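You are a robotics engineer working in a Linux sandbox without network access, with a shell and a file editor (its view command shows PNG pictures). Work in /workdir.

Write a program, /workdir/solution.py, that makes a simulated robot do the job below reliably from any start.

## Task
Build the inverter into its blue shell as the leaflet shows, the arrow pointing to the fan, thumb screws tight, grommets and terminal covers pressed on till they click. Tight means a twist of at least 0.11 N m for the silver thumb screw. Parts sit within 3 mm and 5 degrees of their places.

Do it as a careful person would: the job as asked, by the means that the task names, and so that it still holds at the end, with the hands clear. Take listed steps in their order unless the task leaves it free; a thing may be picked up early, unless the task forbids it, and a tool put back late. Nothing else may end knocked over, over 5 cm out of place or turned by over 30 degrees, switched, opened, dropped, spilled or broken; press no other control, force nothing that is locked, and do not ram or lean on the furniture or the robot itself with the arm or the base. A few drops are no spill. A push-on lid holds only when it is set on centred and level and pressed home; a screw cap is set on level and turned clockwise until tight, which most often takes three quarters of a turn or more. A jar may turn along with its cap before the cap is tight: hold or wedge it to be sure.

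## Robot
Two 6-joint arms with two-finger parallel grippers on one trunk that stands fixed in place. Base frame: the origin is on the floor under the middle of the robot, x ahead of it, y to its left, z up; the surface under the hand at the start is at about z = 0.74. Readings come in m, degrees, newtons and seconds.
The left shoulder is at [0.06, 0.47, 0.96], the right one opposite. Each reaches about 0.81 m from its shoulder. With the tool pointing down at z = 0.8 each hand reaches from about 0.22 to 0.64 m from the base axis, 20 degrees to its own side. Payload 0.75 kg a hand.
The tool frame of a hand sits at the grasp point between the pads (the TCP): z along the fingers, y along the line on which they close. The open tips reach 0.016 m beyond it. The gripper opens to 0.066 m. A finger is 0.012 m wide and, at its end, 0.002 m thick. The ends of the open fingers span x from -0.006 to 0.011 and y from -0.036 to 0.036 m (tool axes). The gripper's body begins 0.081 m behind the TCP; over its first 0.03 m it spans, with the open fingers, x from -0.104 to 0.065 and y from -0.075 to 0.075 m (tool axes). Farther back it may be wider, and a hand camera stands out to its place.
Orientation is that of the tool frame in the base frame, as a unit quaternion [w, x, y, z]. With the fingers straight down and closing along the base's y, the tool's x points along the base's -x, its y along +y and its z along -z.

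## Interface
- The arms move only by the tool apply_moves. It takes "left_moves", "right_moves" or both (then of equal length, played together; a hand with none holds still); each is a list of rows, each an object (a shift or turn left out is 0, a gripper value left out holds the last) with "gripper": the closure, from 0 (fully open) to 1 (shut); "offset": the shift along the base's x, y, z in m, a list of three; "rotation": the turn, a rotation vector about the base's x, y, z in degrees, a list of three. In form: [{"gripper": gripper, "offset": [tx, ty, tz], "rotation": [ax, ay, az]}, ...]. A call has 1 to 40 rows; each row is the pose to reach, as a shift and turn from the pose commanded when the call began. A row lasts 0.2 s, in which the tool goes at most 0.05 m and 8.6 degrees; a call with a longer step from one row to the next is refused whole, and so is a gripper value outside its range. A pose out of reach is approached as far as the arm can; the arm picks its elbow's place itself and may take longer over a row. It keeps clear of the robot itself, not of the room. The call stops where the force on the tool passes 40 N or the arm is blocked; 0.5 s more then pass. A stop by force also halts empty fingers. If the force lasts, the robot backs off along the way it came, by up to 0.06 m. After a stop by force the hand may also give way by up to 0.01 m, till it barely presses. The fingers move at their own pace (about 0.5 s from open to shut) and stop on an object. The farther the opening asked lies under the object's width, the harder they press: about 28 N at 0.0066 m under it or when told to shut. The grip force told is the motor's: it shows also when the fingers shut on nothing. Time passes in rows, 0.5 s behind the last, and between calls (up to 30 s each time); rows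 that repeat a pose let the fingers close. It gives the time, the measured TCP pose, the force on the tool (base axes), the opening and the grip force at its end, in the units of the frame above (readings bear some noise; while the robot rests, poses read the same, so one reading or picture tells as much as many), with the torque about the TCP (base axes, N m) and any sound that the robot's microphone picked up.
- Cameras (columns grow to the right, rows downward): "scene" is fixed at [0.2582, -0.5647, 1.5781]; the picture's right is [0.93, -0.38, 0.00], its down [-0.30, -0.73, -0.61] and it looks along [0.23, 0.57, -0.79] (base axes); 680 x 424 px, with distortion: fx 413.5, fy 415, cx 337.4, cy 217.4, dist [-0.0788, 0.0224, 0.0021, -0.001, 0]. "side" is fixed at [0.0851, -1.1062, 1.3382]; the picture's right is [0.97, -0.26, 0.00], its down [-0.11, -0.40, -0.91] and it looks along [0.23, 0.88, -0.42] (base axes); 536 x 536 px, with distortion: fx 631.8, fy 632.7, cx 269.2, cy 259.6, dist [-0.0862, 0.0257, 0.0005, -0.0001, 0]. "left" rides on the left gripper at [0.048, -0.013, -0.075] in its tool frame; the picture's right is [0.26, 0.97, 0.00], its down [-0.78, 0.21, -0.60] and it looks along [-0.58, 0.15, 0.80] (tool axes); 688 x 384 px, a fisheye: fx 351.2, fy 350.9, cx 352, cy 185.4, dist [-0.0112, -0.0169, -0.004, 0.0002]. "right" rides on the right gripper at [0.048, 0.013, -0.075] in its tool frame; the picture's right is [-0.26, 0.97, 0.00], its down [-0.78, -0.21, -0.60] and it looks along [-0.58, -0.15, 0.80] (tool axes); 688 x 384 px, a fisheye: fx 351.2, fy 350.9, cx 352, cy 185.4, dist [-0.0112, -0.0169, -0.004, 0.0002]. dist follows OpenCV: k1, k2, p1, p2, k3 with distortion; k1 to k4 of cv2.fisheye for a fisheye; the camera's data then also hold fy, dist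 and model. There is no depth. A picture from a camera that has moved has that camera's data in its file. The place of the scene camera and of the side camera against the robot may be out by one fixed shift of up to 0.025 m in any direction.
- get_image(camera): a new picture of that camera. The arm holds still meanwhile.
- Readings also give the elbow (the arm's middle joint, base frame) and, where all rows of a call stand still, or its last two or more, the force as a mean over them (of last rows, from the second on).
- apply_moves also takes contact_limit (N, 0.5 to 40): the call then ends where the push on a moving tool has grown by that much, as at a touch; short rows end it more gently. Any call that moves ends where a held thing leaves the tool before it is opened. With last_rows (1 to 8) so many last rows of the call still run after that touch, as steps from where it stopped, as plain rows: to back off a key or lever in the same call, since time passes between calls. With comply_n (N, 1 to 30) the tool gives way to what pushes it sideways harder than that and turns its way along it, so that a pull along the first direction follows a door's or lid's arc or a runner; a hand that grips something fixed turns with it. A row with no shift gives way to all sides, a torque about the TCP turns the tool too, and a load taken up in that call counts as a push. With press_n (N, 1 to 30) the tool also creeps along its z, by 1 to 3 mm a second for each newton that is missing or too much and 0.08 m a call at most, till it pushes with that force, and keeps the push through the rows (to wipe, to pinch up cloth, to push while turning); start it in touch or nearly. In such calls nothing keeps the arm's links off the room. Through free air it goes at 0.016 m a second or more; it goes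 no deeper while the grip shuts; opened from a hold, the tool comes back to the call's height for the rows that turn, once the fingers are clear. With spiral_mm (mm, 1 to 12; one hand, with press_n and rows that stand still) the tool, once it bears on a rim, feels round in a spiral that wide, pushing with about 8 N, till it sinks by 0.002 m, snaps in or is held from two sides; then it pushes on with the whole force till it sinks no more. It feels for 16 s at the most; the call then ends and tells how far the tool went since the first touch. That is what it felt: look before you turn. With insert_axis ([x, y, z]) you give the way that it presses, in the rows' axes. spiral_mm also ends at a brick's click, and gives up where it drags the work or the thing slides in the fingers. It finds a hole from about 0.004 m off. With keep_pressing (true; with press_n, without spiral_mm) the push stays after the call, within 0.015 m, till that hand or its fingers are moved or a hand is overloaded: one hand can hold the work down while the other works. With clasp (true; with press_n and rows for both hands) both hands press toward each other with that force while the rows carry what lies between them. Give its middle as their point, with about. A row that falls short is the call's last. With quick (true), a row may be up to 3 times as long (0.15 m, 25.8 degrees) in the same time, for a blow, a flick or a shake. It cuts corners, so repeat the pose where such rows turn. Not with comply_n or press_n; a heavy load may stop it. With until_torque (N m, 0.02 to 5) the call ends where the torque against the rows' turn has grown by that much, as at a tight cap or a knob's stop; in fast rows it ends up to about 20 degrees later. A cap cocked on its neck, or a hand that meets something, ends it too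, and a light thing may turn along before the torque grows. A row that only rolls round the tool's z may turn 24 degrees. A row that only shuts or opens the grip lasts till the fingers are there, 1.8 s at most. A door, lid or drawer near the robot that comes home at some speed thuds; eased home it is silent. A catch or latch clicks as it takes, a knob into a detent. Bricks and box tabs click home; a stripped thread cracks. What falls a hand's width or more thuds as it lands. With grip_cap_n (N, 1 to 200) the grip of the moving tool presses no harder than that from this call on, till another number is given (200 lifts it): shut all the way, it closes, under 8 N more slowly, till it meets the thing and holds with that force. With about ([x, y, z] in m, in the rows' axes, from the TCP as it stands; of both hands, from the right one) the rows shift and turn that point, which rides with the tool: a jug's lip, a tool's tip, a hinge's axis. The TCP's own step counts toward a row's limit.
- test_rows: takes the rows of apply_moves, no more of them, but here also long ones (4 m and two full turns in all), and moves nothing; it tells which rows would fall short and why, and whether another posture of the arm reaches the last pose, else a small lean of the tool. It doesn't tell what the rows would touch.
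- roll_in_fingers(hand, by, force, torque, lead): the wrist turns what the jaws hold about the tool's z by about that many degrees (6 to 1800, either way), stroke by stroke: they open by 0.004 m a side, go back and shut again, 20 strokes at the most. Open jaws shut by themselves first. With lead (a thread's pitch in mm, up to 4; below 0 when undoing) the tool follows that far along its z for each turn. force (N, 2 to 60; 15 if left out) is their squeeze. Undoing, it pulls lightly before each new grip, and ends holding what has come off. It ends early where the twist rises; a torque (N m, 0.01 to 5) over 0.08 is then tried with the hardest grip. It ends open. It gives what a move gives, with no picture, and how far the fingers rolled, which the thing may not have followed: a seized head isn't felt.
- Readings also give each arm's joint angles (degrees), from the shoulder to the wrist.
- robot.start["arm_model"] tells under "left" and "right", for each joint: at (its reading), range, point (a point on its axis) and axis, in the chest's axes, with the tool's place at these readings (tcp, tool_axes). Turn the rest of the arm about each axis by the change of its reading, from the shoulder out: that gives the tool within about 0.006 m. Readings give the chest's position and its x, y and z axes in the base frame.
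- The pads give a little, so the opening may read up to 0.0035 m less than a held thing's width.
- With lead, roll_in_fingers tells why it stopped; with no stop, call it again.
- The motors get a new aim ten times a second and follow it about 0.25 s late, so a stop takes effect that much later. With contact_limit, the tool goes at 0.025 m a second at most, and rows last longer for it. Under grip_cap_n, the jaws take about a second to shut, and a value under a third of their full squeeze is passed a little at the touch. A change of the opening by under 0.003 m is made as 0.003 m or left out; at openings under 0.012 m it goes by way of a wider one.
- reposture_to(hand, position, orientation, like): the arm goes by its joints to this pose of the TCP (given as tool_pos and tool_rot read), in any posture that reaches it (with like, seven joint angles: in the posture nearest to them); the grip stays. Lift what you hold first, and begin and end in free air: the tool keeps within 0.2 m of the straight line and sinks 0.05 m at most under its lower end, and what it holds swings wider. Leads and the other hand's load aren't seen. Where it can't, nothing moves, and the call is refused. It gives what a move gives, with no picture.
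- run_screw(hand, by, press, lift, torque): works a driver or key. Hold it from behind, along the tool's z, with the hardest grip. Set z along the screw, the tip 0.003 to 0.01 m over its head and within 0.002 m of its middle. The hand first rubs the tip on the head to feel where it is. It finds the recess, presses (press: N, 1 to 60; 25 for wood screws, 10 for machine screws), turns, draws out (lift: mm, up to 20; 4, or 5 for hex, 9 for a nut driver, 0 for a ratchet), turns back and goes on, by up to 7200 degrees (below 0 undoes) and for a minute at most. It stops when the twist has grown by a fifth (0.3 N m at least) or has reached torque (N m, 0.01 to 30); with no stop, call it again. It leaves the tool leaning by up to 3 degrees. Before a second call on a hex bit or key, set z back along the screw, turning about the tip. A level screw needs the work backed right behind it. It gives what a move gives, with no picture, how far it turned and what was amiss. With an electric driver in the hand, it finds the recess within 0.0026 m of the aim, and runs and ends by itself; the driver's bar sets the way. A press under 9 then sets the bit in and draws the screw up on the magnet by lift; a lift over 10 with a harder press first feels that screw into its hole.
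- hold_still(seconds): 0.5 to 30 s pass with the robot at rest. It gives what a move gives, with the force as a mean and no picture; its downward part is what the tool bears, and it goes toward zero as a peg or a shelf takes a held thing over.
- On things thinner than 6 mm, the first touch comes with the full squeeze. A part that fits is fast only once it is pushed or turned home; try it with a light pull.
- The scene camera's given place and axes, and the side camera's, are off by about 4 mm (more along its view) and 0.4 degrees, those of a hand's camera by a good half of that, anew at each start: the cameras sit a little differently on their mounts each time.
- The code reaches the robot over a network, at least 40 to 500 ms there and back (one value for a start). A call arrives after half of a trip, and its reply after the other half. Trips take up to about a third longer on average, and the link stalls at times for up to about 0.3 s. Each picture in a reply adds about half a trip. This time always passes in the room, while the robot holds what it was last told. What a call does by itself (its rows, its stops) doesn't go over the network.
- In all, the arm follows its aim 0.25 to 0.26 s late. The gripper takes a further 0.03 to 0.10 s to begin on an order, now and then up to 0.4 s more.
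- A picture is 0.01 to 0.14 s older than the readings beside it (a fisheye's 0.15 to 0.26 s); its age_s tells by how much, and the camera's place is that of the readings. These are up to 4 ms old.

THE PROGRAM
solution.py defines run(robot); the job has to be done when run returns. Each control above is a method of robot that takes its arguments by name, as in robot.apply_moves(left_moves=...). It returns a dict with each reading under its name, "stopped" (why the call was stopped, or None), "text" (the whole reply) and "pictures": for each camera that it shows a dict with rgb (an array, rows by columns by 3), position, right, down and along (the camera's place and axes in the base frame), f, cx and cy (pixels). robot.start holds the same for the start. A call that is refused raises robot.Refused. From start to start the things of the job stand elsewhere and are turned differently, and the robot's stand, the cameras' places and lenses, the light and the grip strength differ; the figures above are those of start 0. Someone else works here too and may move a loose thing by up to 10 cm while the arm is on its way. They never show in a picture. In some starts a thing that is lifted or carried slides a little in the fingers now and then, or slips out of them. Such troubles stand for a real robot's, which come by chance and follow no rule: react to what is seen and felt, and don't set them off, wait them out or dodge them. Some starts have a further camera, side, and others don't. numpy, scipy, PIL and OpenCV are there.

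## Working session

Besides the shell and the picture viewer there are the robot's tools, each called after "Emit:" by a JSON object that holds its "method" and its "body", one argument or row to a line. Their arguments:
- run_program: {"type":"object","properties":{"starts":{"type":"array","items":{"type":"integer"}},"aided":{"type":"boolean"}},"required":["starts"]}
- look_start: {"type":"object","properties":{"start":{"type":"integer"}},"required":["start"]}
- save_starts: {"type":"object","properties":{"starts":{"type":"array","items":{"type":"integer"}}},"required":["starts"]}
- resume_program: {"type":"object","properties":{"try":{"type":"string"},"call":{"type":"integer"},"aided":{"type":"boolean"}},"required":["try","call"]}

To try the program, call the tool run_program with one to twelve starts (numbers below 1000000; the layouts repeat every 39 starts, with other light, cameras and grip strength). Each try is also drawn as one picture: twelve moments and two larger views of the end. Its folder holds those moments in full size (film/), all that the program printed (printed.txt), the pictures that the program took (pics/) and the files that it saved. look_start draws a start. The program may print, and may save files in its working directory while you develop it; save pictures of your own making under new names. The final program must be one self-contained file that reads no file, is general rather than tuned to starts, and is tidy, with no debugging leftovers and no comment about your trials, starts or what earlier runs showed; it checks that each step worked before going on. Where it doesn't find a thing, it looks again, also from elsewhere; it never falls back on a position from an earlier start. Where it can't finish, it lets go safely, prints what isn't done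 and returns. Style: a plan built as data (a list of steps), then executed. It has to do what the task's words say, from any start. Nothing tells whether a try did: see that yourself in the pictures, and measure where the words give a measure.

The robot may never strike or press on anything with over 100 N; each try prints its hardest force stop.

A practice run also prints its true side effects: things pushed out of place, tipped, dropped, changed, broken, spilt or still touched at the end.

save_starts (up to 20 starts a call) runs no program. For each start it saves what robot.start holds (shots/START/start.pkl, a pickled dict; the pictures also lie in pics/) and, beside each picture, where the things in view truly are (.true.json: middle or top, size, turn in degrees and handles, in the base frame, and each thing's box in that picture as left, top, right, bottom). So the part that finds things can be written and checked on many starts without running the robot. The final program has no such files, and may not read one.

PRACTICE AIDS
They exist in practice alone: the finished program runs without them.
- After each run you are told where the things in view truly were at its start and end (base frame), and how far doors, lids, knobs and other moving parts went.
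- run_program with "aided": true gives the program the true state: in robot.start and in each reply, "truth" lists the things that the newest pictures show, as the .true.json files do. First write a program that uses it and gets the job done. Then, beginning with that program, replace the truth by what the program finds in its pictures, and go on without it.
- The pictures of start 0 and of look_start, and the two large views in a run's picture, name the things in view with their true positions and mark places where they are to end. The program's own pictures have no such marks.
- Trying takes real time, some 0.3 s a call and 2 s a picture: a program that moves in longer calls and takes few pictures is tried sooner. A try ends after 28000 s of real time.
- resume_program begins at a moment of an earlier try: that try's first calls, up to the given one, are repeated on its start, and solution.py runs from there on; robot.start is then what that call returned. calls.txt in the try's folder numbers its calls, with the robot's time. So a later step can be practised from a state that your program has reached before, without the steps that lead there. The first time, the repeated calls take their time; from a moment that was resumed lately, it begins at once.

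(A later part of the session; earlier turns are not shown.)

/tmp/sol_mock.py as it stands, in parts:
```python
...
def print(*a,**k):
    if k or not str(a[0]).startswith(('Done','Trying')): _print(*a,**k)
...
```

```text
start 6011: the program ran to its end; ended at 4223 s after 1979 calls; force stops 0; side effects: none; picture: runs/061_start6011/film.png
truly, at the start (base frame, m): blue lower shell middle [0.501, 0.066, 0.769], turned 144.0 degrees; pale green insulating liner middle [0.475, 0.295, 0.758], turned -90.0 degrees; tested circuit board middle [0.336, 0.376, 0.764], turned -91.0 degrees; pink thermal pad middle [0.546, 0.296, 0.751], turned -92.0 degrees; blue finned upper shell middle [0.313, -0.268, 0.761], turned -85.0 degrees; black fan end middle [0.52, -0.199, 0.771], turned 180.0 degrees; black outlet end middle [0.52, -0.27, 0.77], turned 0.0 degrees; black rubber grommet middle [0.316, 0.203, 0.749], turned 29.0 degrees; silver thumb screw middle [0.333, 0.104, 0.747], turned 84.0 degrees; black rubber grommet middle [0.332, 0.292, 0.749], turned -55.0 degrees; silver thumb screw middle [0.477, -0.104, 0.747], turned 44.0 degrees; black rubber grommet middle [0.384, -0.118, 0.749], turned -126.0 degrees; silver thumb screw middle [0.417, -0.244, 0.747], turned 112.0 degrees; black rubber grommet middle [0.331, -0.013, 0.749], turned -137.0 degrees; silver thumb screw middle [0.627, -0.194, 0.747], turned -8.0 degrees; black terminal cover middle [0.55, -0.402, 0.749], turned -141.0 degrees
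truly, at the end (base frame, m): blue lower shell middle [0.441, 0.035, 0.769], turned 111.0 degrees; pale green insulating liner middle [0.441, 0.034, 0.745], turned -69.0 degrees; tested circuit board middle [0.441, 0.035, 0.771], turned -159.0 degrees; pink thermal pad middle [0.42, 0.004, 0.797], turned 110.0 degrees; blue finned upper shell middle [0.441, 0.033, 0.791], turned 111.0 degrees; black fan end middle [0.482, -0.075, 0.771], turned 21.0 degrees; black outlet end middle [0.404, 0.133, 0.77], turned -159.0 degrees; black rubber grommet middle [0.474, 0.122, 0.75], turned 138.0 degrees; silver thumb screw middle [0.441, 0.142, 0.803], turned -115.0 degrees; black rubber grommet middle [0.359, 0.079, 0.751], turned -125.0 degrees; silver thumb screw middle [0.371, 0.116, 0.803], turned -33.0 degrees; black rubber grommet middle [0.409, -0.052, 0.75], turned -137.0 degrees; silver thumb screw middle [0.441, -0.073, 0.803], turned -66.0 degrees; black rubber grommet middle [0.523, -0.01, 0.75], turned -117.0 degrees; silver thumb screw middle [0.512, -0.047, 0.803], turned -68.0 degrees; black terminal cover middle [0.55, -0.402, 0.749], turned -141.0 degrees
Trying again to press the grommets into the flanges: the strip has been moved.
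Trying again to press the grommets into the flanges: the strip has been moved.
Done: press the grommets into the flanges
Done: lay the liner in the lower shell
Done: set the circuit board on the liner
Trying again to lay the thermal pad on the heat sink: the lower shell has been moved.
Trying again to lay the thermal pad on the heat sink: the strip has been moved.
Trying again to lay the thermal pad on the heat sink: the strip has been moved.
Done: lay the thermal pad on the heat sink
Done: slide the fan end in at the arrow's head
Done: slide the outlet end in
Trying again to put the upper shell on: the thermal pad does not sit right.
Done: put the upper shell on
Trying again to screw the thumb screws tight: the thumb screw is not where it was.
Trying again to screw the thumb screws tight: the thumb screw is not where it was.
Trying again to screw the thumb screws tight: the thumb screw is nowhere to be seen.
Trying again to screw the thumb screws tight: the thumb screw is not where it was.
Trying again to screw the thumb screws tight: the fingers did not shut on the thumb screw as they should.
Trying again to screw the thumb screws tight: there is no way to bring the thumb screw.
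Done: screw the thumb screws tight
Trying again to press the red cover on: the fingers did not shut on the red cover as they should.
Trying again to press the red cover on: the fingers did not shut on the red cover as they should.
Trying again to press the red cover on: the case is not where it was.
Trying again to press the red cover on: the lower shell lies otherwise than it seemed.
Trying again to press the red cover on: the lower shell lies otherwise than it seemed.
Trying again to press the red cover on: the lower shell lies otherwise than it seemed.
Trying again to press the red cover on: the lower shell lies otherwise than it seemed.
Trying again to press the red cover on: the lower shell lies otherwise than it seemed.
Trying again to press the red cover on: the lower shell lies otherwise than it seemed.
Trying again to press the red cover on: the lower shell lies otherwise than it seemed.
Giving up: the red cover is not to be seen in its place.
Not done: press the red cover on
Not done: press the black cover on
```

```bash
cd /workdir; ls runs/061_start6004 runs/061_start6004/film; ls runs/061_start6004/pics | tail -5; tail -30 runs/061_start6004/calls.txt | cut -c1-220; cat see.py
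```

```text
runs/061_start6004:
calls.txt
film
film.png
pics
printed.txt
solution.py

runs/061_start6004/film:
00_0s.png
01_103s.png
02_177s.png
03_380s.png
04_584s.png
05_1018s.png
06_1252s.png
07_1719s.png
08_2117s.png
09_2891s.png
10_3378s.png
11_3768s.png
992_left.png
995_right.json
995_right.png
997_right.json
997_right.png
1834 3705.3 s get_image
1835 3708.2 s apply_moves
1836 3708.4 s get_image
1837 3711.3 s apply_moves
1838 3711.6 s get_image
1839 3715.1 s apply_moves
1840 3715.3 s get_image
1841 3720.3 s apply_moves
1842 3723.1 s apply_moves
1843 3723.3 s get_image
1844 3726.6 s apply_moves
1845 3726.8 s get_image
1846 3730.5 s apply_moves
1847 3730.7 s get_image
1848 3735.2 s apply_moves
1849 3735.4 s get_image
1850 3738.6 s apply_moves
1851 3738.8 s get_image
1852 3742.5 s apply_moves
1853 3742.8 s get_image
1854 3745.6 s apply_moves
1855 3745.9 s get_image
1856 3749.0 s apply_moves
1857 3749.2 s get_image
1858 3752.3 s apply_moves
1859 3752.5 s get_image
1860 3760.9 s apply_moves
1861 3763.8 s apply_moves
1862 3764.0 s get_image
1863 3768.0 s apply_moves
"""see.py RUN n n n ... [z=scale] [c=x0,y0,x1,y1] [b] -> v/see.png"""
from dev import *
a=sys.argv[2:]; opt=dict(x.split('=') for x in a if '=' in x); z=float(opt.get('z',1)); ims=[]; run=sys.argv[1]
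for x in a:
    if ':' in x: run,x=x.split(':')
    if not x.isdigit(): continue
    v=ob(run,int(x)); im=drawn(v,z,'b' in a)
    if 'c' in opt: x0,y0,x1,y1=[int(float(c)*z) for c in opt['c'].split(',')]; im=np.ascontiguousarray(im[y0:y1,x0:x1])
    cv2.putText(im,f'{v.n} {v.note[:24]}',(4,14),0,.45,(255,255,255),1); ims.append(im)
k=max(1,min(len(ims),1500//ims[0].shape[1])); ims+=[ims[0]*0]*(-len(ims)%k); cv2.imwrite('v/see.png',np.vstack([np.hstack(ims[i:i+k]) for i in range(0,len(ims),k)]))
```

View /workdir/runs/061_start6004/film.png

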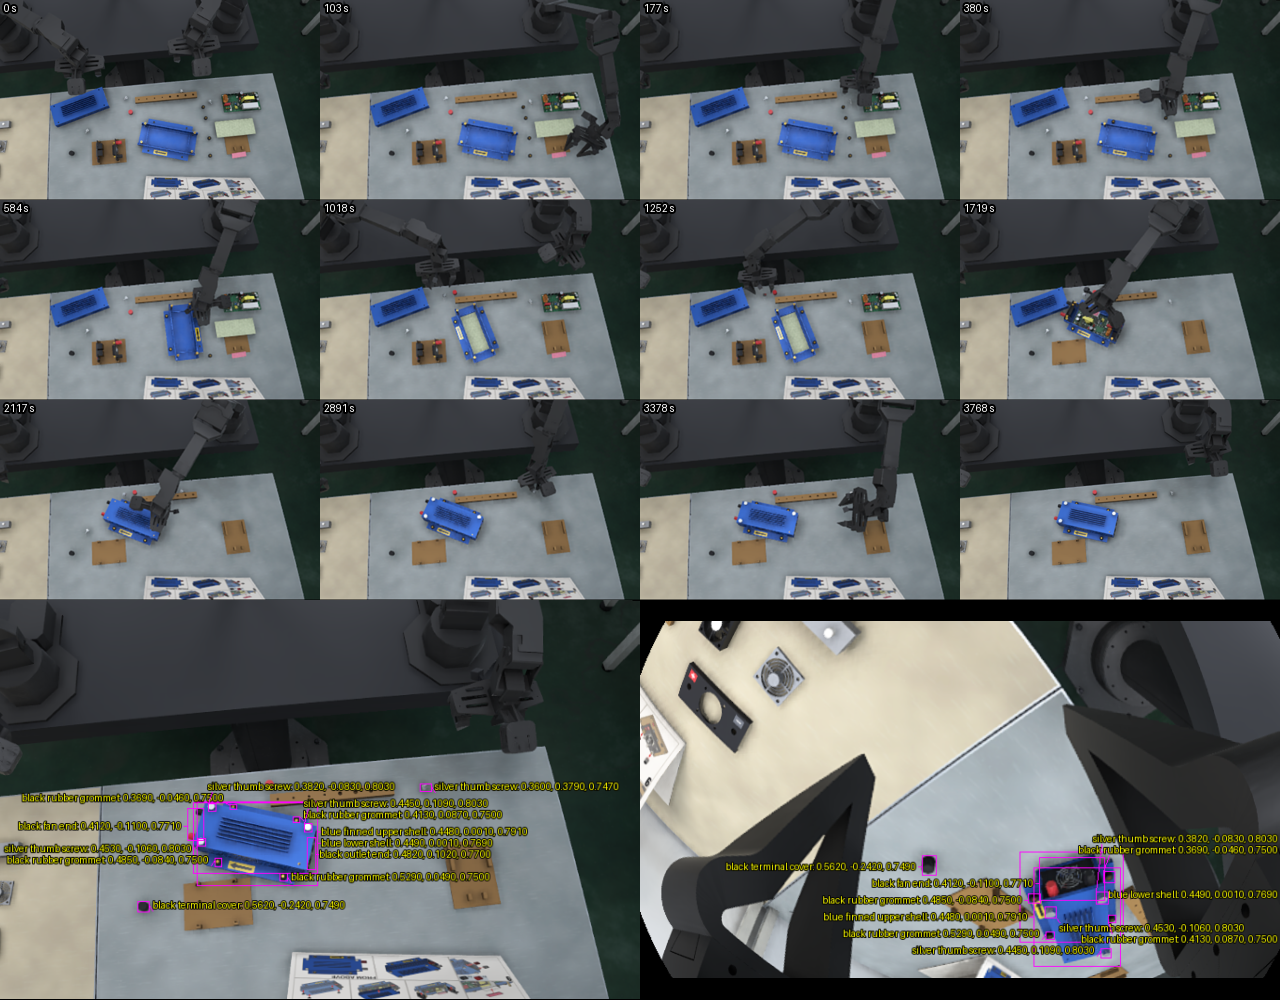

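View /workdir/runs/061_start6011/film.png

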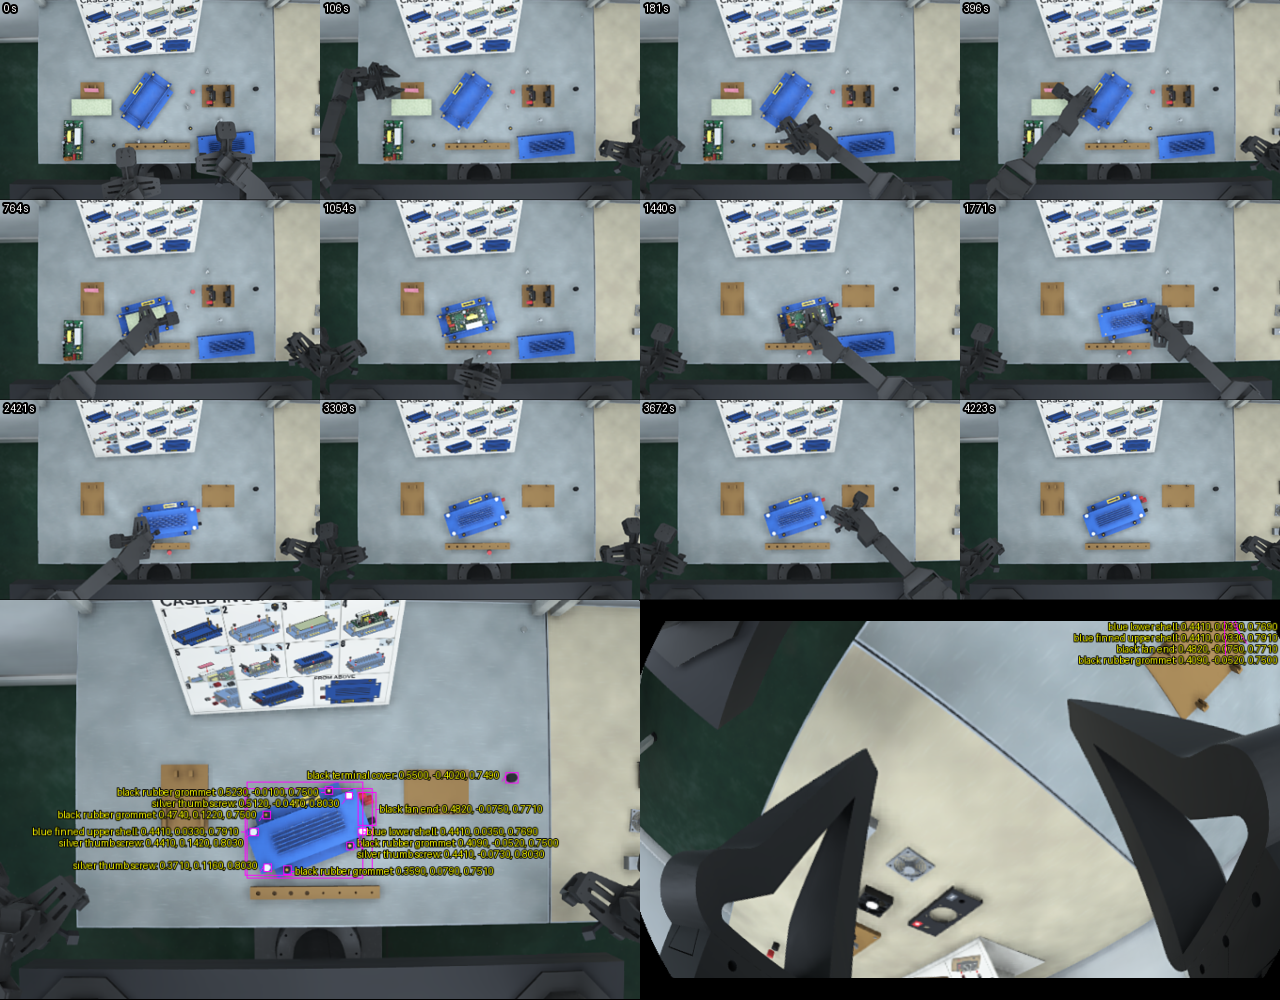

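```bash
cd /workdir && cat > pm.py <<'E'
"""pm.py RUN from to step [scale]: montage of a try's own pictures -> v/see.png"""
import sys,glob,cv2,numpy as np,json,os
run=sys.argv[1]; fs=sorted(glob.glob(f'runs/{run}/pics/*.png'),key=lambda f:int(os.path.basename(f).split('_')[0]))
N=lambda f:int(os.path.basename(f).split('_')[0])
if ',' in sys.argv[2]: want=[int(x) for x in sys.argv[2].split(',') if x]; fs=[f for f in fs if N(f) in want]; z=float(sys.argv[3])
else: a,b,st=map(int,sys.argv[2:5]); fs=[f for f in fs if a<=N(f)<=b][::st]; z=float(sys.argv[5]) if len(sys.argv)>5 else .36
ims=[]
for f in fs:
    im=cv2.resize(cv2.imread(f),(int(688*z),int(384*z)),interpolation=cv2.INTER_AREA if z<1 else cv2.INTER_CUBIC); cv2.putText(im,os.path.basename(f)[:-4],(3,12),0,.42,(0,255,255),1); ims.append(im)
k=max(1,min(len(ims),1500//ims[0].shape[1])); ims+=[ims[0]*0]*(-len(ims)%k); cv2.imwrite('v/see.png',np.vstack([np.hstack(ims[i:i+k]) for i in range(0,len(ims),k)])); print(len(fs))
E
cat runs/061_start6004/pics/997_right.json; echo; awk '$2>2650' runs/061_start6004/calls.txt | awk 'NR>1 && $2-p>12 {print prev" -> "$0} {p=$2; prev=$0}'; python pm.py 061_start6004 1400 1863 4
```

```text
{"position": [0.4052, -0.0455, 0.8763], "right": [-0.7332, 0.6686, 0.1246], "down": [0.3539, 0.2187, 0.9093], "along": [0.5807, 0.7108, -0.3969], "f": 351.2, "cx": 352.0, "cy": 185.4, "fy": 350.9, "dist": [-0.0112, -0.0169, -0.004, 0.0002], "model": "fisheye", "age_s": 0.161}
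41
```

View /workdir/v/see.png

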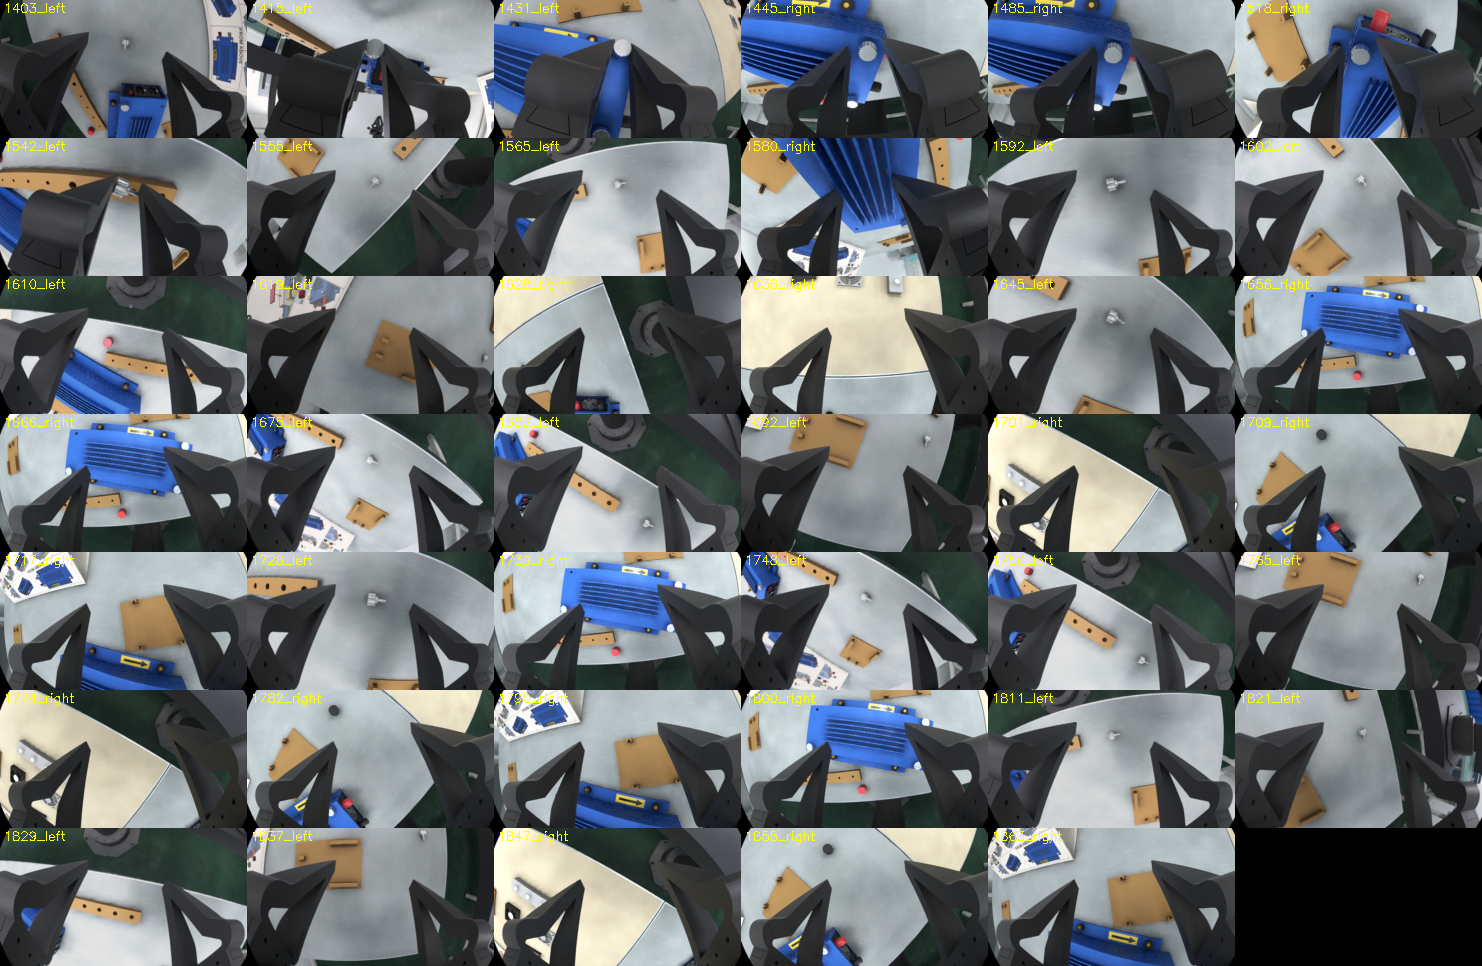

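```bash
cd /workdir && cat src/l_ways.py
```

```text
# ---------------------------------------------------------------- choosing grasps, and sites at which to change them

@dataclass(frozen=True)
class Entry:
    """The `heights` at which a part may catch on its way in, and how true its `lead` must be there (`slack`, in mm and degrees).

    It goes in freely to the height `depth`. `rubs` are the forces and reaches with which it may be worked free; after each, it may stop
    higher by `give`. A narrow `hole` is looked for on its own. For a `level` push, the other hand has to hold the case.
    """
    heights: tuple
    hover: float
    lead: np.ndarray
    slack: tuple
    rubs: tuple = ((2, 1.5), (3.5, 2), (5, 2.5), (6.5, 3))
    hole: Face = None
    depth: float = -0.001
    give: float = 0.0004
    level: bool = False


Site = namedtuple("Site", "T fee host entry rest seat", defaults=[None])  # T: a part's pose there; fee: the cost of a stop there on the way
Leg = namedtuple("Leg", "thing arm grasp pick site place opener", defaults=[None])  # pick, place: the part's poses, spun to suit the grasp
FLAT_ENTRY = Entry((0.0,), 0.03, np.eye(4), (3, 3, 1.2, 1.5, 1.5, 8), rubs=())
RACK_ENTRY = Entry((0.013,), 0.025, np.eye(4), (0.6, 0.6, 1.2, 1.5, 1.5, 1.5))
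TOPPLING = {SCREW: resting(55, 11.3, 24), PAD: resting(45, 8.5, 24),  # for a hand that cannot lay them quite as they rest
            **dict.fromkeys((FAN, OUTLET), resting(-9, 0.2, 24)._replace(lying=True))}


class Floor(Chart):
    """How much free bench there is round each spot."""

    def __init__(self, scenery):
        super().__init__((0.52, 0, TABLE), (0.42, 0.7), 2 * MM)
        free = np.pad(np.ones(np.subtract(self.points.shape[:2], 2), np.uint8), 1)
        for corners in by_height(scenery):
            self.fill(free, corners, 0)
        self.room = cv2.distanceTransform(free, cv2.DIST_L2, 5) * self.step

    def clearance(self, shape, poses):
        """How far a shape keeps from all else in each of many poses."""
        found = []
        for some in np.array_split(poses, 1 + len(poses) // 1000):
            cells = self.cells(shape.footprint @ some[:, :2, :3].transpose(0, 2, 1) + some[:, None, :2, 3]) + 0.5
            found.append(self.room.ravel()[np.ravel_multi_index(cells.astype(int).T, self.room.shape, "clip")].min(axis=0))
        return np.concatenate(found)


def level_poses(xs, ys, yaws):
    poses = np.tile([flat(0, 0, yaw) for yaw in yaws], (len(xs), len(ys), 1, 1, 1))
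    poses[..., 0, 3], poses[..., 1, 3] = xs[:, None, None], ys[:, None]
    return poses.reshape(-1, 4, 4)


def under(points, poses, margin):
    """Whether the case in each of many poses comes within a margin of each of some points."""
    x, y = np.moveaxis(np.abs((points[:, :2] - poses[:, None, :2, 3]) @ poses[:, :2, :2]) - margin, -1, 0)
    return (x < 0.118) & (y < 0.046) | (x < 0.095) & (y < 0.072 - margin / 3)


def in_the_way(cell, points, poses):
    """Whether the case in each of many poses would keep the hands from each of some points. Far off, they come in at a slant."""
    ways = np.array([(arm.chain.shoulder - points) * (1, 1, 0) for arm in cell.arms])
    way = ways[np.linalg.norm(ways, axis=2).argmin(axis=0), np.arange(len(points))]
    slant = np.clip(np.linalg.norm(way, axis=1, keepdims=True) - 0.55, 0, 0.08) * unit(way)
    return under(points, poses, 0.033) | under(points + slant, poses, 0.033)


def reach_costs(cell, grasps, poses):
    """What it costs to work at each pose of a part, for each arm and each grasp."""
    if len(poses) > 1 and len(poses) * len(grasps) > 30000:
        return np.vstack([reach_costs(cell, grasps, some) for some in np.array_split(poses, 2)])
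    tools = poses[..., None, :, :] @ np.array([g.T for g in grasps])
    tools[..., 2, 3] += 0.025
    leaning = (np.arccos(np.clip(-tools[..., 2, 2], -1, 1)) / 1.0) ** 2 + np.array([g.cost for g in grasps]) / 2
    return np.stack([effort(arm, tools, np.array([g.weight for g in grasps])) + leaning for arm in cell.arms], axis=-2)


def slant(grasp):
    """By how many degrees a grasp leans about its closing line; above zero, the camera comes over the part's top."""
    return round(np.degrees(np.arctan2(grasp.T[2, 0], -grasp.T[2, 2])))


def crowding(grasp, at, scenery, out=0.025 * Z, hover=0 * Z):
    """The cost of what stands near the open hand on a part at a pose, and on its ways from there; infinite if it touches.

    The part leaves by `out`, and is brought by way of `hover`.
    """
    T, (jaws, body) = at @ grasp.T, hand(grasp.opening)
    least = 0.006
    for away in (0 * Z, out / 3, out, -0.008 * T[:3, 2], -0.02 * T[:3, 2], -0.04 * T[:3, 2]):
        least = room([jaws], pose(away) @ T, scenery, least)
        if least < 0.0005:
            return np.inf
    behind = min(room([body], pose(away) @ T, scenery, 0.012) for away in (0 * Z, -0.04 * T[:3, 2], hover))
    return np.inf if behind < 0 else ((0.006 - least) / 0.005) ** 2 + ((0.012 - behind) / 0.012) ** 2


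def steadying(cell, arm, T, gap):
    """The cost and the grasp by which the other hand best holds the case by its fins while an arm's tool pushes from T.

    The hands' aims run ahead of them as they press, and the robot lets those not meet either.
    """
    at, best = cell.one(LOWER).pose, (np.inf, None)
    scenery = cell.scenery() + [(shape, T) for shape, _ in hand(gap)] + [(HAND_BODY, pose(0.035 * at[:3, 0]) @ T)]
    costs = reach_costs(cell, FIN_GRASPS, at)[cell.arms.index(arm.partner)]
    for k in np.argsort(costs):
        if costs[k] < min(best[0], NEVER) and (cost := costs[k] + crowding(FIN_GRASPS[k], at, scenery)) < best[0]:
            best = cost, FIN_GRASPS[k]
    return best


def thrusting(cell, poses):
    """What it costs each arm to push along the level z of each of many poses. It does that most gently by turning its waist."""
    ways = [unit(np.cross(Z, poses[..., :3, 3] - arm.chain.shoulder)) for arm in cell.arms]
    return np.stack([(np.maximum(0, 0.8 - abs((way * poses[..., :3, 2]).sum(axis=-1))) / 0.25) ** 2 for way in ways], axis=-1)


def roomy(kind, seat):
    """Where the open hand must have room on a part that is built in. The liner is let go with the fingers nearly shut."""
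    return shift(z=0.03) @ seat if kind is LINER else seat


def strewn(cell):
    """The small parts that lie about."""
    return [t for t in cell.things if t.kind.small and t.seat is None and not t.lost]


def rests_for(things, at_once):
    """How a part may be put down. The outlet end leans on its sockets. What is not upright, or has to go `at_once`, may be tipped over."""
    kind, upset = things[0].kind, any(t.rest and t.rest.T[2, 2] < 0.8 for t in things)
    if kind in (FAN, OUTLET):
        return [TOPPLING[kind], *kind.fallen[1:]] if upset else [kind.fallen[0]] * (kind is OUTLET)
    tipped = (kind.small or kind is PAD) and (at_once or upset and kind is not SCREW)
    return kind.rests[:1] + [TOPPLING.get(kind, kind.rests[-1])] * tipped


def resting_sites(cell, things, at_once=False):
    """Where a part may be put down on the bench for a while. Small parts can be cleared away for a shell, unless it has to go `at_once`."""
    kind, sites = things[0].kind, []
    moving = cell.riders(things[0]) if len(things) == 1 else []
    clearable = strewn(cell) if kind in (LOWER, UPPER) and not at_once else []
    floor, points = Floor(cell.scenery(moving + clearable) + cell.bounds), np.reshape([t.middle for t in clearable], (-1, 3))
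    for rest in rests_for(things, at_once):
        yaws = [0] if rest.turns == 1 else range(0, 360 if rest.lying else 360 // kind.sides, 30)
        apart = 0.035 if rest.lying else 0.025
        poses = level_poses(np.arange(0.225, 0.66, apart), np.arange(-0.4, 0.41, apart), yaws) @ rest.T
        fees = (2 + rest.lying * (1 + 6 * (at_once and kind is not SCREW)) + 3 * (kind is OUTLET) + 8 * (rest is TOPPLING.get(kind))
                + 4 * under(points, poses, 0.025).sum(axis=1))
        sites += [Site(T, fee + max(0, 1 - free / 0.05), cell.bench, FLAT_ENTRY, rest)
                  for T, fee, free in zip(poses, fees, floor.clearance(kind.shape, poses)) if free > 0.012]
    return sites


class Relay:
    """The ways by which the hands may get one of some like parts from where it lies to other sites, in one leg or more.

    `cost` has a row for each pose at each site, the parts' own sites first, and a column for each arm and grasp.
    """

    def __init__(self, cell, things, sites, slants=(-90, 90), grasps=None):
        self.cell, self.things, self.kind = cell, things, things[0].kind
        sunk = [min(0, headroom([(t.shape, np.eye(4))], t.pose)) for t in things]
        self.sites = [Site(shift(z=-z) @ t.pose, np.inf, None, None, t.rest) for t, z in zip(things, sunk)] + sites
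        self.grasps, self.vetted = grasps or self.kind.grasps, set()
        like = {lying: self.kind.alike(np.eye(4), lying) for lying in (False, True)}
        poses = [site.T @ like[bool(site.rest and site.rest.lying)] for site in self.sites]
        counts = [len(p) for p in poses]
        self.poses, self.first = np.vstack(poses), np.cumsum([0] + counts[:-1])
        self.site = np.repeat(np.arange(len(counts)), counts)
        self.fees = np.array([site.fee for site in self.sites])
        cost = reach_costs(cell, self.grasps, self.poses)
        for k, grasp in enumerate(self.grasps):
            corners = apply(grasp.T, np.vstack([shape.hull for shape, _ in hand(grasp.opening)]))
            cost[(self.poses[:, 2, :3] @ corners.T).min(axis=1) + self.poses[:, 2, 3] < TABLE - 0.0006, :, k] = np.inf
            if not slants[0] <= slant(grasp) <= slants[1]:
                cost[np.repeat([site.rest is None for site in self.sites], counts), :, k] = np.inf
        self.cost, self.openers = cost, {}
        if self.kind in (FAN, OUTLET):
            self.allow_retilt()

    def allow_retilt(self):
        """An end may be taken with another tilt, the `opener`, than that with which it is put in."""
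        for k in range(len(self.grasps)):
            self.vet(0, k)
        taking = self.cost[0].copy()
        for side, (k, grasp) in itertools.product((0, 1), enumerate(self.grasps)):
            costs = taking[side] + [3 + abs(slant(g) - slant(grasp)) / 50 if g.T[1, 1] * grasp.T[1, 1] > 0.5 else np.inf for g in self.grasps]
            if costs.min() < taking[side, k]:
                self.cost[0, side, k], self.openers[0, side, k] = costs.min(), self.grasps[costs.argmin()]

    def vet(self, row, k):
        """Count in what stands in the way of a grasp at a row's pose. Tells whether that had not been done yet.

        The pad, and what lies close to the robot's deck, get the benefit of the doubt about their places, at a price.
        """
        if (row, k) in self.vetted:
            return False
        self.vetted.add((row, k))
        index, at = self.site[row], self.poses[row]
        site, thing = self.sites[index], self.things[min(index, len(self.things) - 1)]
        scenery = self.cell.scenery(self.cell.riders(thing) if site.host is None or len(self.things) == 1 else ())
        at, out = (roomy(self.kind, at), at[:3, 2]) if site.rest is None else (shift(z=0.002) @ at, Z)
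        hover = site.entry.heights[0] + site.entry.hover if site.entry else 0
        tool, spare = self.poses[row] @ self.grasps[k].T, 0.003 * (self.grasps is self.kind.grasps)
        stops = np.array([pose(-spare * out) @ tool, tool @ shift(z=-0.04), pose(max(hover, self.kind.rise) * out) @ tool])
        self.cost[row, :, k] += [np.inf if np.isnan(arm.joints_for_all(stops)).any() else 0 for arm in self.cell.arms]
        crowded = crowding(self.grasps[k], at, scenery, self.kind.rise * out, hover * out)
        if np.isinf(crowded) and site.host is None and site.rest and (self.kind is PAD or at[0, 3] < 0.28):
            raised = shift(z=site.rest.rise * MM * (self.kind is PAD)) @ at
            crowded = 6 + crowding(self.grasps[k], raised, scenery[:-1] + [(DECK, shift(x=-0.008))], self.kind.rise * out)
        self.cost[row, :, k] += crowded
        for side in np.flatnonzero(np.isfinite(self.cost[row, :, k])) if site.entry and site.entry.level else ():
            held = steadying(self.cell, self.cell.arms[side], tool, self.grasps[k].opening)[0]
            self.cost[row, side, k] += held / 2 + thrusting(self.cell, at)[side]
        return True

    def spread(self):
        """The least costs of getting a part to each row and into each grasp, and whence it comes in each case."""
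        cost = self.cost.reshape(len(self.poses), -1)
        at = np.where(np.arange(len(self.sites)) < len(self.things), 0.0, np.inf)
        for _ in range(4):
            taking = at[self.site, None] + cost
            source, held = taking.argmin(axis=0), taking.min(axis=0)
            leaving = held + cost
            column, arrived = leaving.argmin(axis=1), leaving.min(axis=1)
            at = np.minimum(at, np.minimum.reduceat(arrived, self.first) + self.fees)
        return arrived, column, held, source

    def holds(self, vetted):
        """What it costs to have a part in each arm's hand in each grasp."""
        for row, k in np.argwhere(np.isfinite(self.cost[self.site < len(self.things)]).any(axis=1)) if vetted else ():
            self.vet(row, k)
        return self.spread()[2].reshape(2, -1)

    def way(self, prices):
        """The cost and the legs of the best way to a site, given a price for ending at each."""
        prices = np.r_[np.full(len(self.things), np.inf), prices][self.site]
        for _ in range(1500):
            arrived, column, _, source = self.spread()
            row = (arrived + prices).argmin()
            total, legs = (arrived + prices)[row], []
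            while np.isfinite(total) and (not legs or self.site[legs[0][0]] >= len(self.things)):
                if legs:
                    rows = np.flatnonzero(self.site == self.site[legs[0][0]])
                    row = rows[arrived[rows].argmin()]
                legs.insert(0, (source[column[row]], row, *divmod(column[row], len(self.grasps))))
            if not any([self.vet(row, k) for start, end, _, k in legs for row in (start, end)]):
                return total, [Leg(self.things[self.site[legs[0][0]]], self.cell.arms[arm], self.grasps[k], self.poses[start],
                                   self.sites[self.site[end]], self.poses[end], self.openers.get((start, arm, k)))
                               for start, end, arm, k in legs]
        return np.inf, []

    def outlets(self, arm):
        """The legs by which an arm may put down the part that it holds: the easiest one for each sort of site."""
        side, away = self.cell.arms.index(arm), np.linalg.norm((self.poses - self.poses[0])[:, :2, 3], axis=1)
        prices = self.fees[self.site] + away / 0.15 + in_the_way(self.cell, self.poses[:, :3, 3], self.cell.one(LOWER).pose[None])[0]
        while np.isfinite(total := self.cost[:, side, 0] + prices).any():
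            row = total.argmin()
            site = self.sites[self.site[row]]
            if not self.vet(row, 0):
                yield Leg(self.things[0], arm, self.grasps[0], self.poses[0], site, self.poses[row])
                prices[np.array([other.rest is site.rest for other in self.sites])[self.site]] = np.inf
```

```bash
cd /workdir && cat src/m_stance.py; cat dry.py | cut -c1-220
```

```text
# ---------------------------------------------------------------- choosing where the case stands

Move = namedtuple("Move", "cost sweep leg")  # sweep: the poses that the case passes through on this leg
UPPER_SEAT = shift(z=0.03)
FIN_GRASPS = [g._replace(T=UPPER_SEAT @ g.T) for x in (0, -45, 45)
              for g in pinches((x, 0, 42), (Y, -Y), 41.6, 8, (0, 22, -22, 42, -42), 14, abs(x) / 150)]
WALL_GRASPS = [g for x, y in ((-27, -44.5), (36, 44.5), (42, 44.5))
               for g in pinches((x, y, 29.6), (Y, -Y), 3, 12, (0, 22, -22, 42, -42), cost=abs(x) / 150)]
END_GRASPS = [g for x in (0, -62, 62) for y in (-44.5, 44.5) for g in pinches((x, y, 29.6), (Y, -Y), 3, 12, (0, 25, -25, 45, -45), cost=abs(x) / 100)]
NEVER = 50.0  # the cost of what cannot be done


def levelled(T):
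    return flat(T[0, 3], T[1, 3], heading(T[:3, 0]))


def free_seats(cell, step):
    return [seat for seat in step.seats if not any(t.seat is seat for t in cell.things)]


def loose(cell, kind):
    return [t for t in cell.all(kind) if t.seat is None]


def built_before(kind):
    """The shapes and poses that make up the case when the turn of a kind of part comes."""
    steps = itertools.takewhile(lambda step: step.kind is not kind, PLAN)
    return [(LOWER.shape, np.eye(4))] + [(step.kind.shape, seat) for step in steps for seat in step.seats]


def finishing(cell, step, poses):
    """What it costs to make a step's part fast in each of many poses."""
    if step.finish is None:
        return np.zeros(len(poses))
    return np.min([reach_costs(cell, [step.finish], poses @ spin) for spin in spins(np.eye(4), 3)], axis=(0, 2, 3))


def tightness(clearance):
    return np.where(clearance < 0.008, np.inf, np.maximum(0, 1 - clearance / 0.025))


def strides(A, B):
    """How much of a move it is from each of many poses on the bench to another."""
    turned = np.arccos(np.clip((A[..., :2, 0] * B[..., :2, 0]).sum(axis=-1), -1, 1))
    return np.hypot(np.linalg.norm((A - B)[..., :2, 3], axis=-1) / 0.2, turned)


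class Slides:
    """The ways of dragging the case, as a graph with a node for each stance and for each grasp that is within reach there."""

    def __init__(self, poses, neighbours, cost, hindrance):
        self.count = count = len(poses)
        usable = (cost < 3.5) & np.isfinite(hindrance)[:, None]
        stance, column = np.nonzero(usable)
        self.stance, self.column = np.r_[np.arange(count), stance], np.r_[np.full(count, -1), column]
        node = count - 1 + np.cumsum(usable).reshape(usable.shape)
        (a, b), source = neighbours, len(self.stance)
        pair, k = np.nonzero(usable[a] & usable[b])
        toll = strides(poses[a], poses[b])[pair] * (1 + 0.6 * cost[a[pair], k] + 0.3 * hindrance[a[pair]])
        edges = [(node[a[pair], k], node[b[pair], k], toll), (stance, node[usable], cost[usable] / 2),
                 (node[usable], stance, 2 + cost[usable] / 2), (np.full(count, source), np.arange(count), np.ones(count))]
        start, end, weight = map(np.concatenate, zip(*edges))
        self.graph = coo_matrix((weight + 1e-6, (start, end)), (source + 1,) * 2).tocsr()

    def costs(self, prices):
        """The least cost from each stance, given a price for ending at each."""
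        self.graph.data[-self.count:] = prices + 1e-6
        far, self.next = dijkstra(self.graph, indices=len(self.stance), return_predecessors=True, limit=prices.min() + 2 * NEVER)
        return far[:self.count]

    def first_leg(self):
        """The arm and grasp, and the stances, of the first leg from the last stance under the latest prices."""
        nodes = [self.next[self.count - 1]]
        while nodes[-1] >= self.count:
            nodes.append(self.next[nodes[-1]])
        return self.column[nodes[0]], self.stance[nodes[:-1]]


class Stances:
    """The poses in which the case has room on the bench, and what the steps of the job cost in each.

    `barred` lists steps with poses of the case in which there turned out to be no way to do them.
    """

    def __init__(self, cell):
        self.cell, self.tables, self.barred = cell, {}, []
        grid = np.arange(0.3, 0.66, 0.01), np.arange(-0.36, 0.37, 0.02), np.arange(0, 360, 15)
        poses = level_poses(*grid)
        clearance = Floor([(t.shape, t.pose) for t in cell.things if not t.kind.grasps and not t.lost] + cell.bounds).clearance(LOWER.shape, poses)
        free = np.isfinite(tightness(clearance))
        self.grid, self.tight = poses[free], tightness(clearance[free])
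        index = np.where(free, np.cumsum(free) - 1, -1).reshape([len(g) for g in grid])
        index = np.pad(index, ((1, 1), (1, 1), (0, 0)), constant_values=-1)
        ways = [way for way in itertools.product((-1, 0, 1), repeat=3) if 0 < np.abs(way).sum() < 3]
        pairs = np.hstack([(index.ravel(), np.roll(index, way, (0, 1, 2)).ravel()) for way in ways])
        self.neighbours = pairs[:, (pairs >= 0).all(axis=0)]
        self.handles = {kind: [g._replace(cost=g.cost + c) for g in grasps if (c := crowding(g, np.eye(4), built_before(kind))) < 2]
                        for kind, grasps in ((BOARD, END_GRASPS), (UPPER, WALL_GRASPS), (BLACK_COVER, FIN_GRASPS))}

    def table(self, key, costs):
        """Costs at all stances and, in a last row, where the case stands now."""
        if key not in self.tables:
            self.tables[key] = costs(self.grid)
        return np.vstack([self.tables[key], costs(self.poses[-1:])])

    def grasping(self, grasps):
        return self.table(id(grasps), lambda poses: reach_costs(self.cell, grasps, poses).reshape(len(poses), -1))

    def filling(self, step, seat):
        """What filling a seat costs at each stance, for each arm and grasp."""
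        def costs(poses):
            cost = np.full((len(poses), 2, len(step.kind.grasps)), np.inf)
            for at, k, snug in step.fitting[id(seat)]:
                stops = [at] + [at @ shift(z=step.entry.heights[0] + step.entry.hover)] * step.entry.level
                reach = np.max([reach_costs(self.cell, [step.kind.grasps[k]], poses @ stop)[..., 0] for stop in stops], axis=0)
                cost[..., k] = np.minimum(cost[..., k], snug + reach)
            return cost + finishing(self.cell, step, poses @ seat)[:, None, None]

        if not step.entry.level:
            return self.table(id(seat), costs)
        holding = self.grasping(FIN_GRASPS).reshape(len(self.poses), 2, -1).min(axis=2)[:, ::-1]
        return self.table(id(seat), costs) + (holding / 2 + thrusting(self.cell, self.poses @ seat))[..., None]

    def move(self, steps, stuck):
        """The move of the case that best serves the steps to come, or None if it had better stay.

        The steps are gone through backwards, to find what the rest of the job costs from each stance, later moves included.
        """
        cell, case, here = self.cell, self.cell.one(LOWER), len(self.grid)
        self.poses = np.vstack([self.grid, levelled(case.pose)[None]])
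        near = np.flatnonzero(strides(self.grid, self.poses[here]) < 0.25)
        neighbours = np.hstack([self.neighbours, (near, np.full(len(near), here))])
        later, hindrance, handles, radius = 0, np.r_[self.tight, 0], None, np.r_[np.full(here, 0.3), 0.12]
        for step in steps[::-1]:
            parts, seats = loose(cell, step.kind), free_seats(cell, step)
            barred = sum((NEVER * (strides(self.poses, T) < radius) for failed, T in self.barred if failed is step), 0 * radius)
            for part in parts:
                if part in stuck:
                    hindrance[:-1] += np.where(under(part.middle[None], self.grid, 0.015)[:, 0], np.inf, 0)
                    barred += NEVER * in_the_way(cell, part.middle[None], self.poses)[:, 0]
                elif part.kind.small:
                    hindrance[:-1] += 1.5 * in_the_way(cell, part.middle[None], self.grid)[:, 0]
                elif part.parent is None:
                    hindrance[:-1] += tightness(Floor([(part.shape, part.pose)]).clearance(LOWER.shape, self.grid))
            handles = self.handles.get(step.kind, handles)
            slides = Slides(self.poses, neighbours, self.grasping(handles), hindrance)
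            lifts = self.grasping(LOWER.grasps).reshape(here + 1, 2, -1).min(axis=2) + (0 if step.light else np.inf)
            held = Relay(cell, parts, resting_sites(cell, parts)).holds(vetted=step is steps[0])
            costs = [np.minimum((self.filling(step, seat) + held).min(axis=(1, 2)), NEVER) for seat in seats]
            onward = {(): later}
            for left in (c for n in range(len(seats)) for c in itertools.combinations(range(len(seats)), n + 1)):
                value = np.min([costs[k] + onward[tuple(j for j in left if j != k)] for k in left], axis=0) + barred * (len(left) == 1)
                prices = value + hindrance
                landed = (prices[:, None] + lifts).min(axis=0)
                lifted = 2 + (lifts + np.minimum(landed, landed[::-1] + 2 + lifts.sum(axis=1).min())).min(axis=1)
                dragged = slides.costs(np.minimum(prices, lifted)) + 1.5 * step.light + step.unsteady * (len(left) == len(step.seats))
                later = onward[left] = np.minimum(value, np.minimum(lifted, dragged))
        if lifted[here] < min(value[here] - 0.3, dragged[here]):
            move, dragged = self.lift(prices[:-1]), slides.costs(prices) + 1.5
            if move and move.cost < min(value[here], dragged[here] + 2):
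                return move
        if dragged[here] > value[here] - 0.3:
            return None
        column, path = slides.first_leg()
        arm, k = divmod(column, len(handles))
        site = Site(self.poses[path[-1]], 0, cell.bench, None, LOWER.rests[0])
        return Move(dragged[here], self.poses[path], Leg(case, cell.arms[arm], handles[k], self.poses[here], site, site.T))

    def lift(self, prices):
        """The best way to carry the case to a stance."""
        cell, case = self.cell, self.cell.one(LOWER)
        best = np.argsort(prices + self.grasping(LOWER.grasps)[:-1].min(axis=1))[:400]
        sites = resting_sites(cell, [case])
        goals = [Site(T, np.inf, cell.bench, FLAT_ENTRY, LOWER.rests[0]) for T in self.grid[best]]
        cost, legs = Relay(cell, [case], sites + goals).way(np.r_[np.full(len(sites), np.inf), prices[best] + 1.2])
        return Move(cost, np.array([leg.place for leg in legs]), legs[0]) if legs else None
from lay import *
import copy
rng=np.random.default_rng(0); Cell.miss=lambda self,t: None
def make(s):
    class R: start=start_of(s)
    cell=Cell(R); L,(dx,dy)=layout(s)
    for k,T in L:
        t=cell.add(k); rest=k.rests[0]
        if k is SCREW: T=T@turn(Z,90) if abs(T[2,0])>.5 else T
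        if k is GROMMET and s==17 and T[2,3]<.752: T=flat(T[0,3],T[1,3],30)@k.rests[1].T; rest=k.rests[1]
        t.lie(T,rest,1,1)
    cell.bounds=[(Shape([box(*sd,(-1,0),'any') for sd in (((0,(.235+dx)*1e3),(-900,900)),((0,1000),(-900,(dy-.49)*1e3)),((0,1000),((dy+.53)*1e3,900)))],20.),shift(z=TABLE)),(leaflet(),flat(.70+dx,dy,0))]
    while min(Floor(cell.bounds[1:]).clearance(t.shape,t.pose[None])[0] for t in cell.things)<.02: cell.bounds[1]=(cell.bounds[1][0],shift(x=.01)@cell.bounds[1][1])
    f=Floor(cell.scenery()+cell.bounds); r=np.random.default_rng(s)
    P=np.array([flat(.42+dx+.08*a,-.1+dy+.08*b)@RED_COVER.rests[0].T for a,b in r.normal(size=(200,2))]); T=P[np.flatnonzero(f.clearance(RED_COVER.shape,P)>.015)[0]]
    cell.add(RED_COVER).lie(T,RED_COVER.rests[0],1,1)
    return cell
LOG=[]; PICS=[]
def snap(cell,txt): PICS.append(draw([(t.shape,t.pose) for t in cell.things]+cell.bounds[1:],txt,280))
def eff(leg,T): return float(reach_costs(CELL,[leg.grasp],T[None])[0,CELL.arms.index(leg.arm),0])
def shift_part(cell,leg):
    LOG.append(f"[{leg.thing.name.split()[-1][:3]}{leg.arm.side[0].upper()}{'' if leg.grasp.width else '*'}>{'strip' if leg.site.host is not cell.bench else '%.2f,%.2f'%tuple(leg.place[:2,3])}{'/%.0f'%heading(leg.place[:
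    leg.thing.lie(leg.place,leg.site.rest,1,1)
    if leg.thing.kind is LOWER: snap(cell,'lift')
def slide(cell,move):
    leg=move.leg
    LOG.append(f"<drag{leg.arm.side[0].upper()} {leg.place[0,3]:.2f},{leg.place[1,3]:.2f}/{heading(leg.place[:3,0]):.0f} {eff(leg,leg.pick):.1f},{eff(leg,leg.place):.1f}>"); leg.thing.lie(leg.place,leg.site.rest,1,1); sn
def pick(cell,leg):
    if leg.opener: retilt(cell,leg)
def retilt(cell,leg):
    real=dev.pick; got=[]
    def stop(c,l): got.append(l); raise StopIteration
    dev.pick=stop
    try: RT(cell,leg)
    except StopIteration: LOG.append(f'(rt{slant(leg.opener)} {eff(got[0],leg.pick):.1f},{eff(got[0],got[0].place):.1f},{eff(leg,got[0].place):.1f})'); leg=leg
    finally: dev.pick=real
import dev; RT=dev.retilt; dev.retilt=retilt; dev.shift_part,dev.slide,dev.pick=shift_part,slide,pick
def dry(s):
    global CELL
    t0=time.time(); CELL=cell=make(s); LOG.clear(); PICS.clear(); snap(cell,str(s)); st=Stances(cell); steps=list(PLAN); worst=0
    try:
        while steps:
            step=steps[0]
            stand_case(cell,st,steps)
            try: leg=fetch(cell,step)
            except NoWay:
                LOG.append('NOWAY'); st.barred.append((step,cell.one(LOWER).pose))
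                if len(st.barred)>4: raise
                continue
            T=leg.site.host.pose@leg.place
            a,b=eff(leg._replace(grasp=leg.opener or leg.grasp),leg.pick),eff(leg,T); worst=max(worst,a,b)
            LOG.append(f"{step.kind.name[:3] if not step.kind is SCREW else 'scr'}{leg.arm.side[0].upper()}{slant(leg.grasp) or ''}"+(f":{a:.1f},{b:.1f}" if max(a,b)>1 else ''))
            th=leg.thing; th.put(leg.site.host,leg.place,doubt(1,1)); th.rest=None
            th.seat=leg.site.seat
            if not free_seats(cell,step): steps.pop(0)
    except Trouble as e:
        LOG.append('TROUBLE '+str(e)); snap(cell,str(e)); cv2.imwrite(f'v/fail{s}.png',PICS[-1])
        parts=loose(cell,step.kind); case=cell.one(LOWER); r=Relay(cell,parts,[Site(case.pose@q,np.inf,case,step.entry,None) for q in free_seats(cell,step)],step.slants)
        c0=np.minimum.reduceat(r.cost.min(axis=2),r.first); [r.vet(a,b) for a,b in np.argwhere(np.isfinite(r.cost).any(axis=1))]; c1=np.minimum.reduceat(r.cost.min(axis=2),r.first)
        LOG.append('\n   '+' | '.join(f'{x.T[0,3]:.3f},{x.T[1,3]:.3f} ax{heading(x.T[:3,2]):.0f} {a.round(1)}{b.round(1)}' for x,a,b in zip(r.sites,c0,c1))+f' held {Relay(cell,parts,resting_sites(cell,parts)).holds(True)
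    import resource; print(s,resource.getrusage(0).ru_maxrss//1024,f'N={len(st.poses)} {time.time()-t0:.0f}s worst={worst:.1f}',' '.join(LOG),flush=True)
    snap(cell,'end'); P=PICS[:11]+PICS[11:][-1:]; P+=[P[0]*0]*(-len(P)%4); cv2.imwrite(f'v/dry{s}.png',np.vstack([np.hstack(P[i:i+4]) for i in range(0,len(P),4)]))
if __name__=='__main__':
    for s in sys.argv[1:]: dry(int(s))
```

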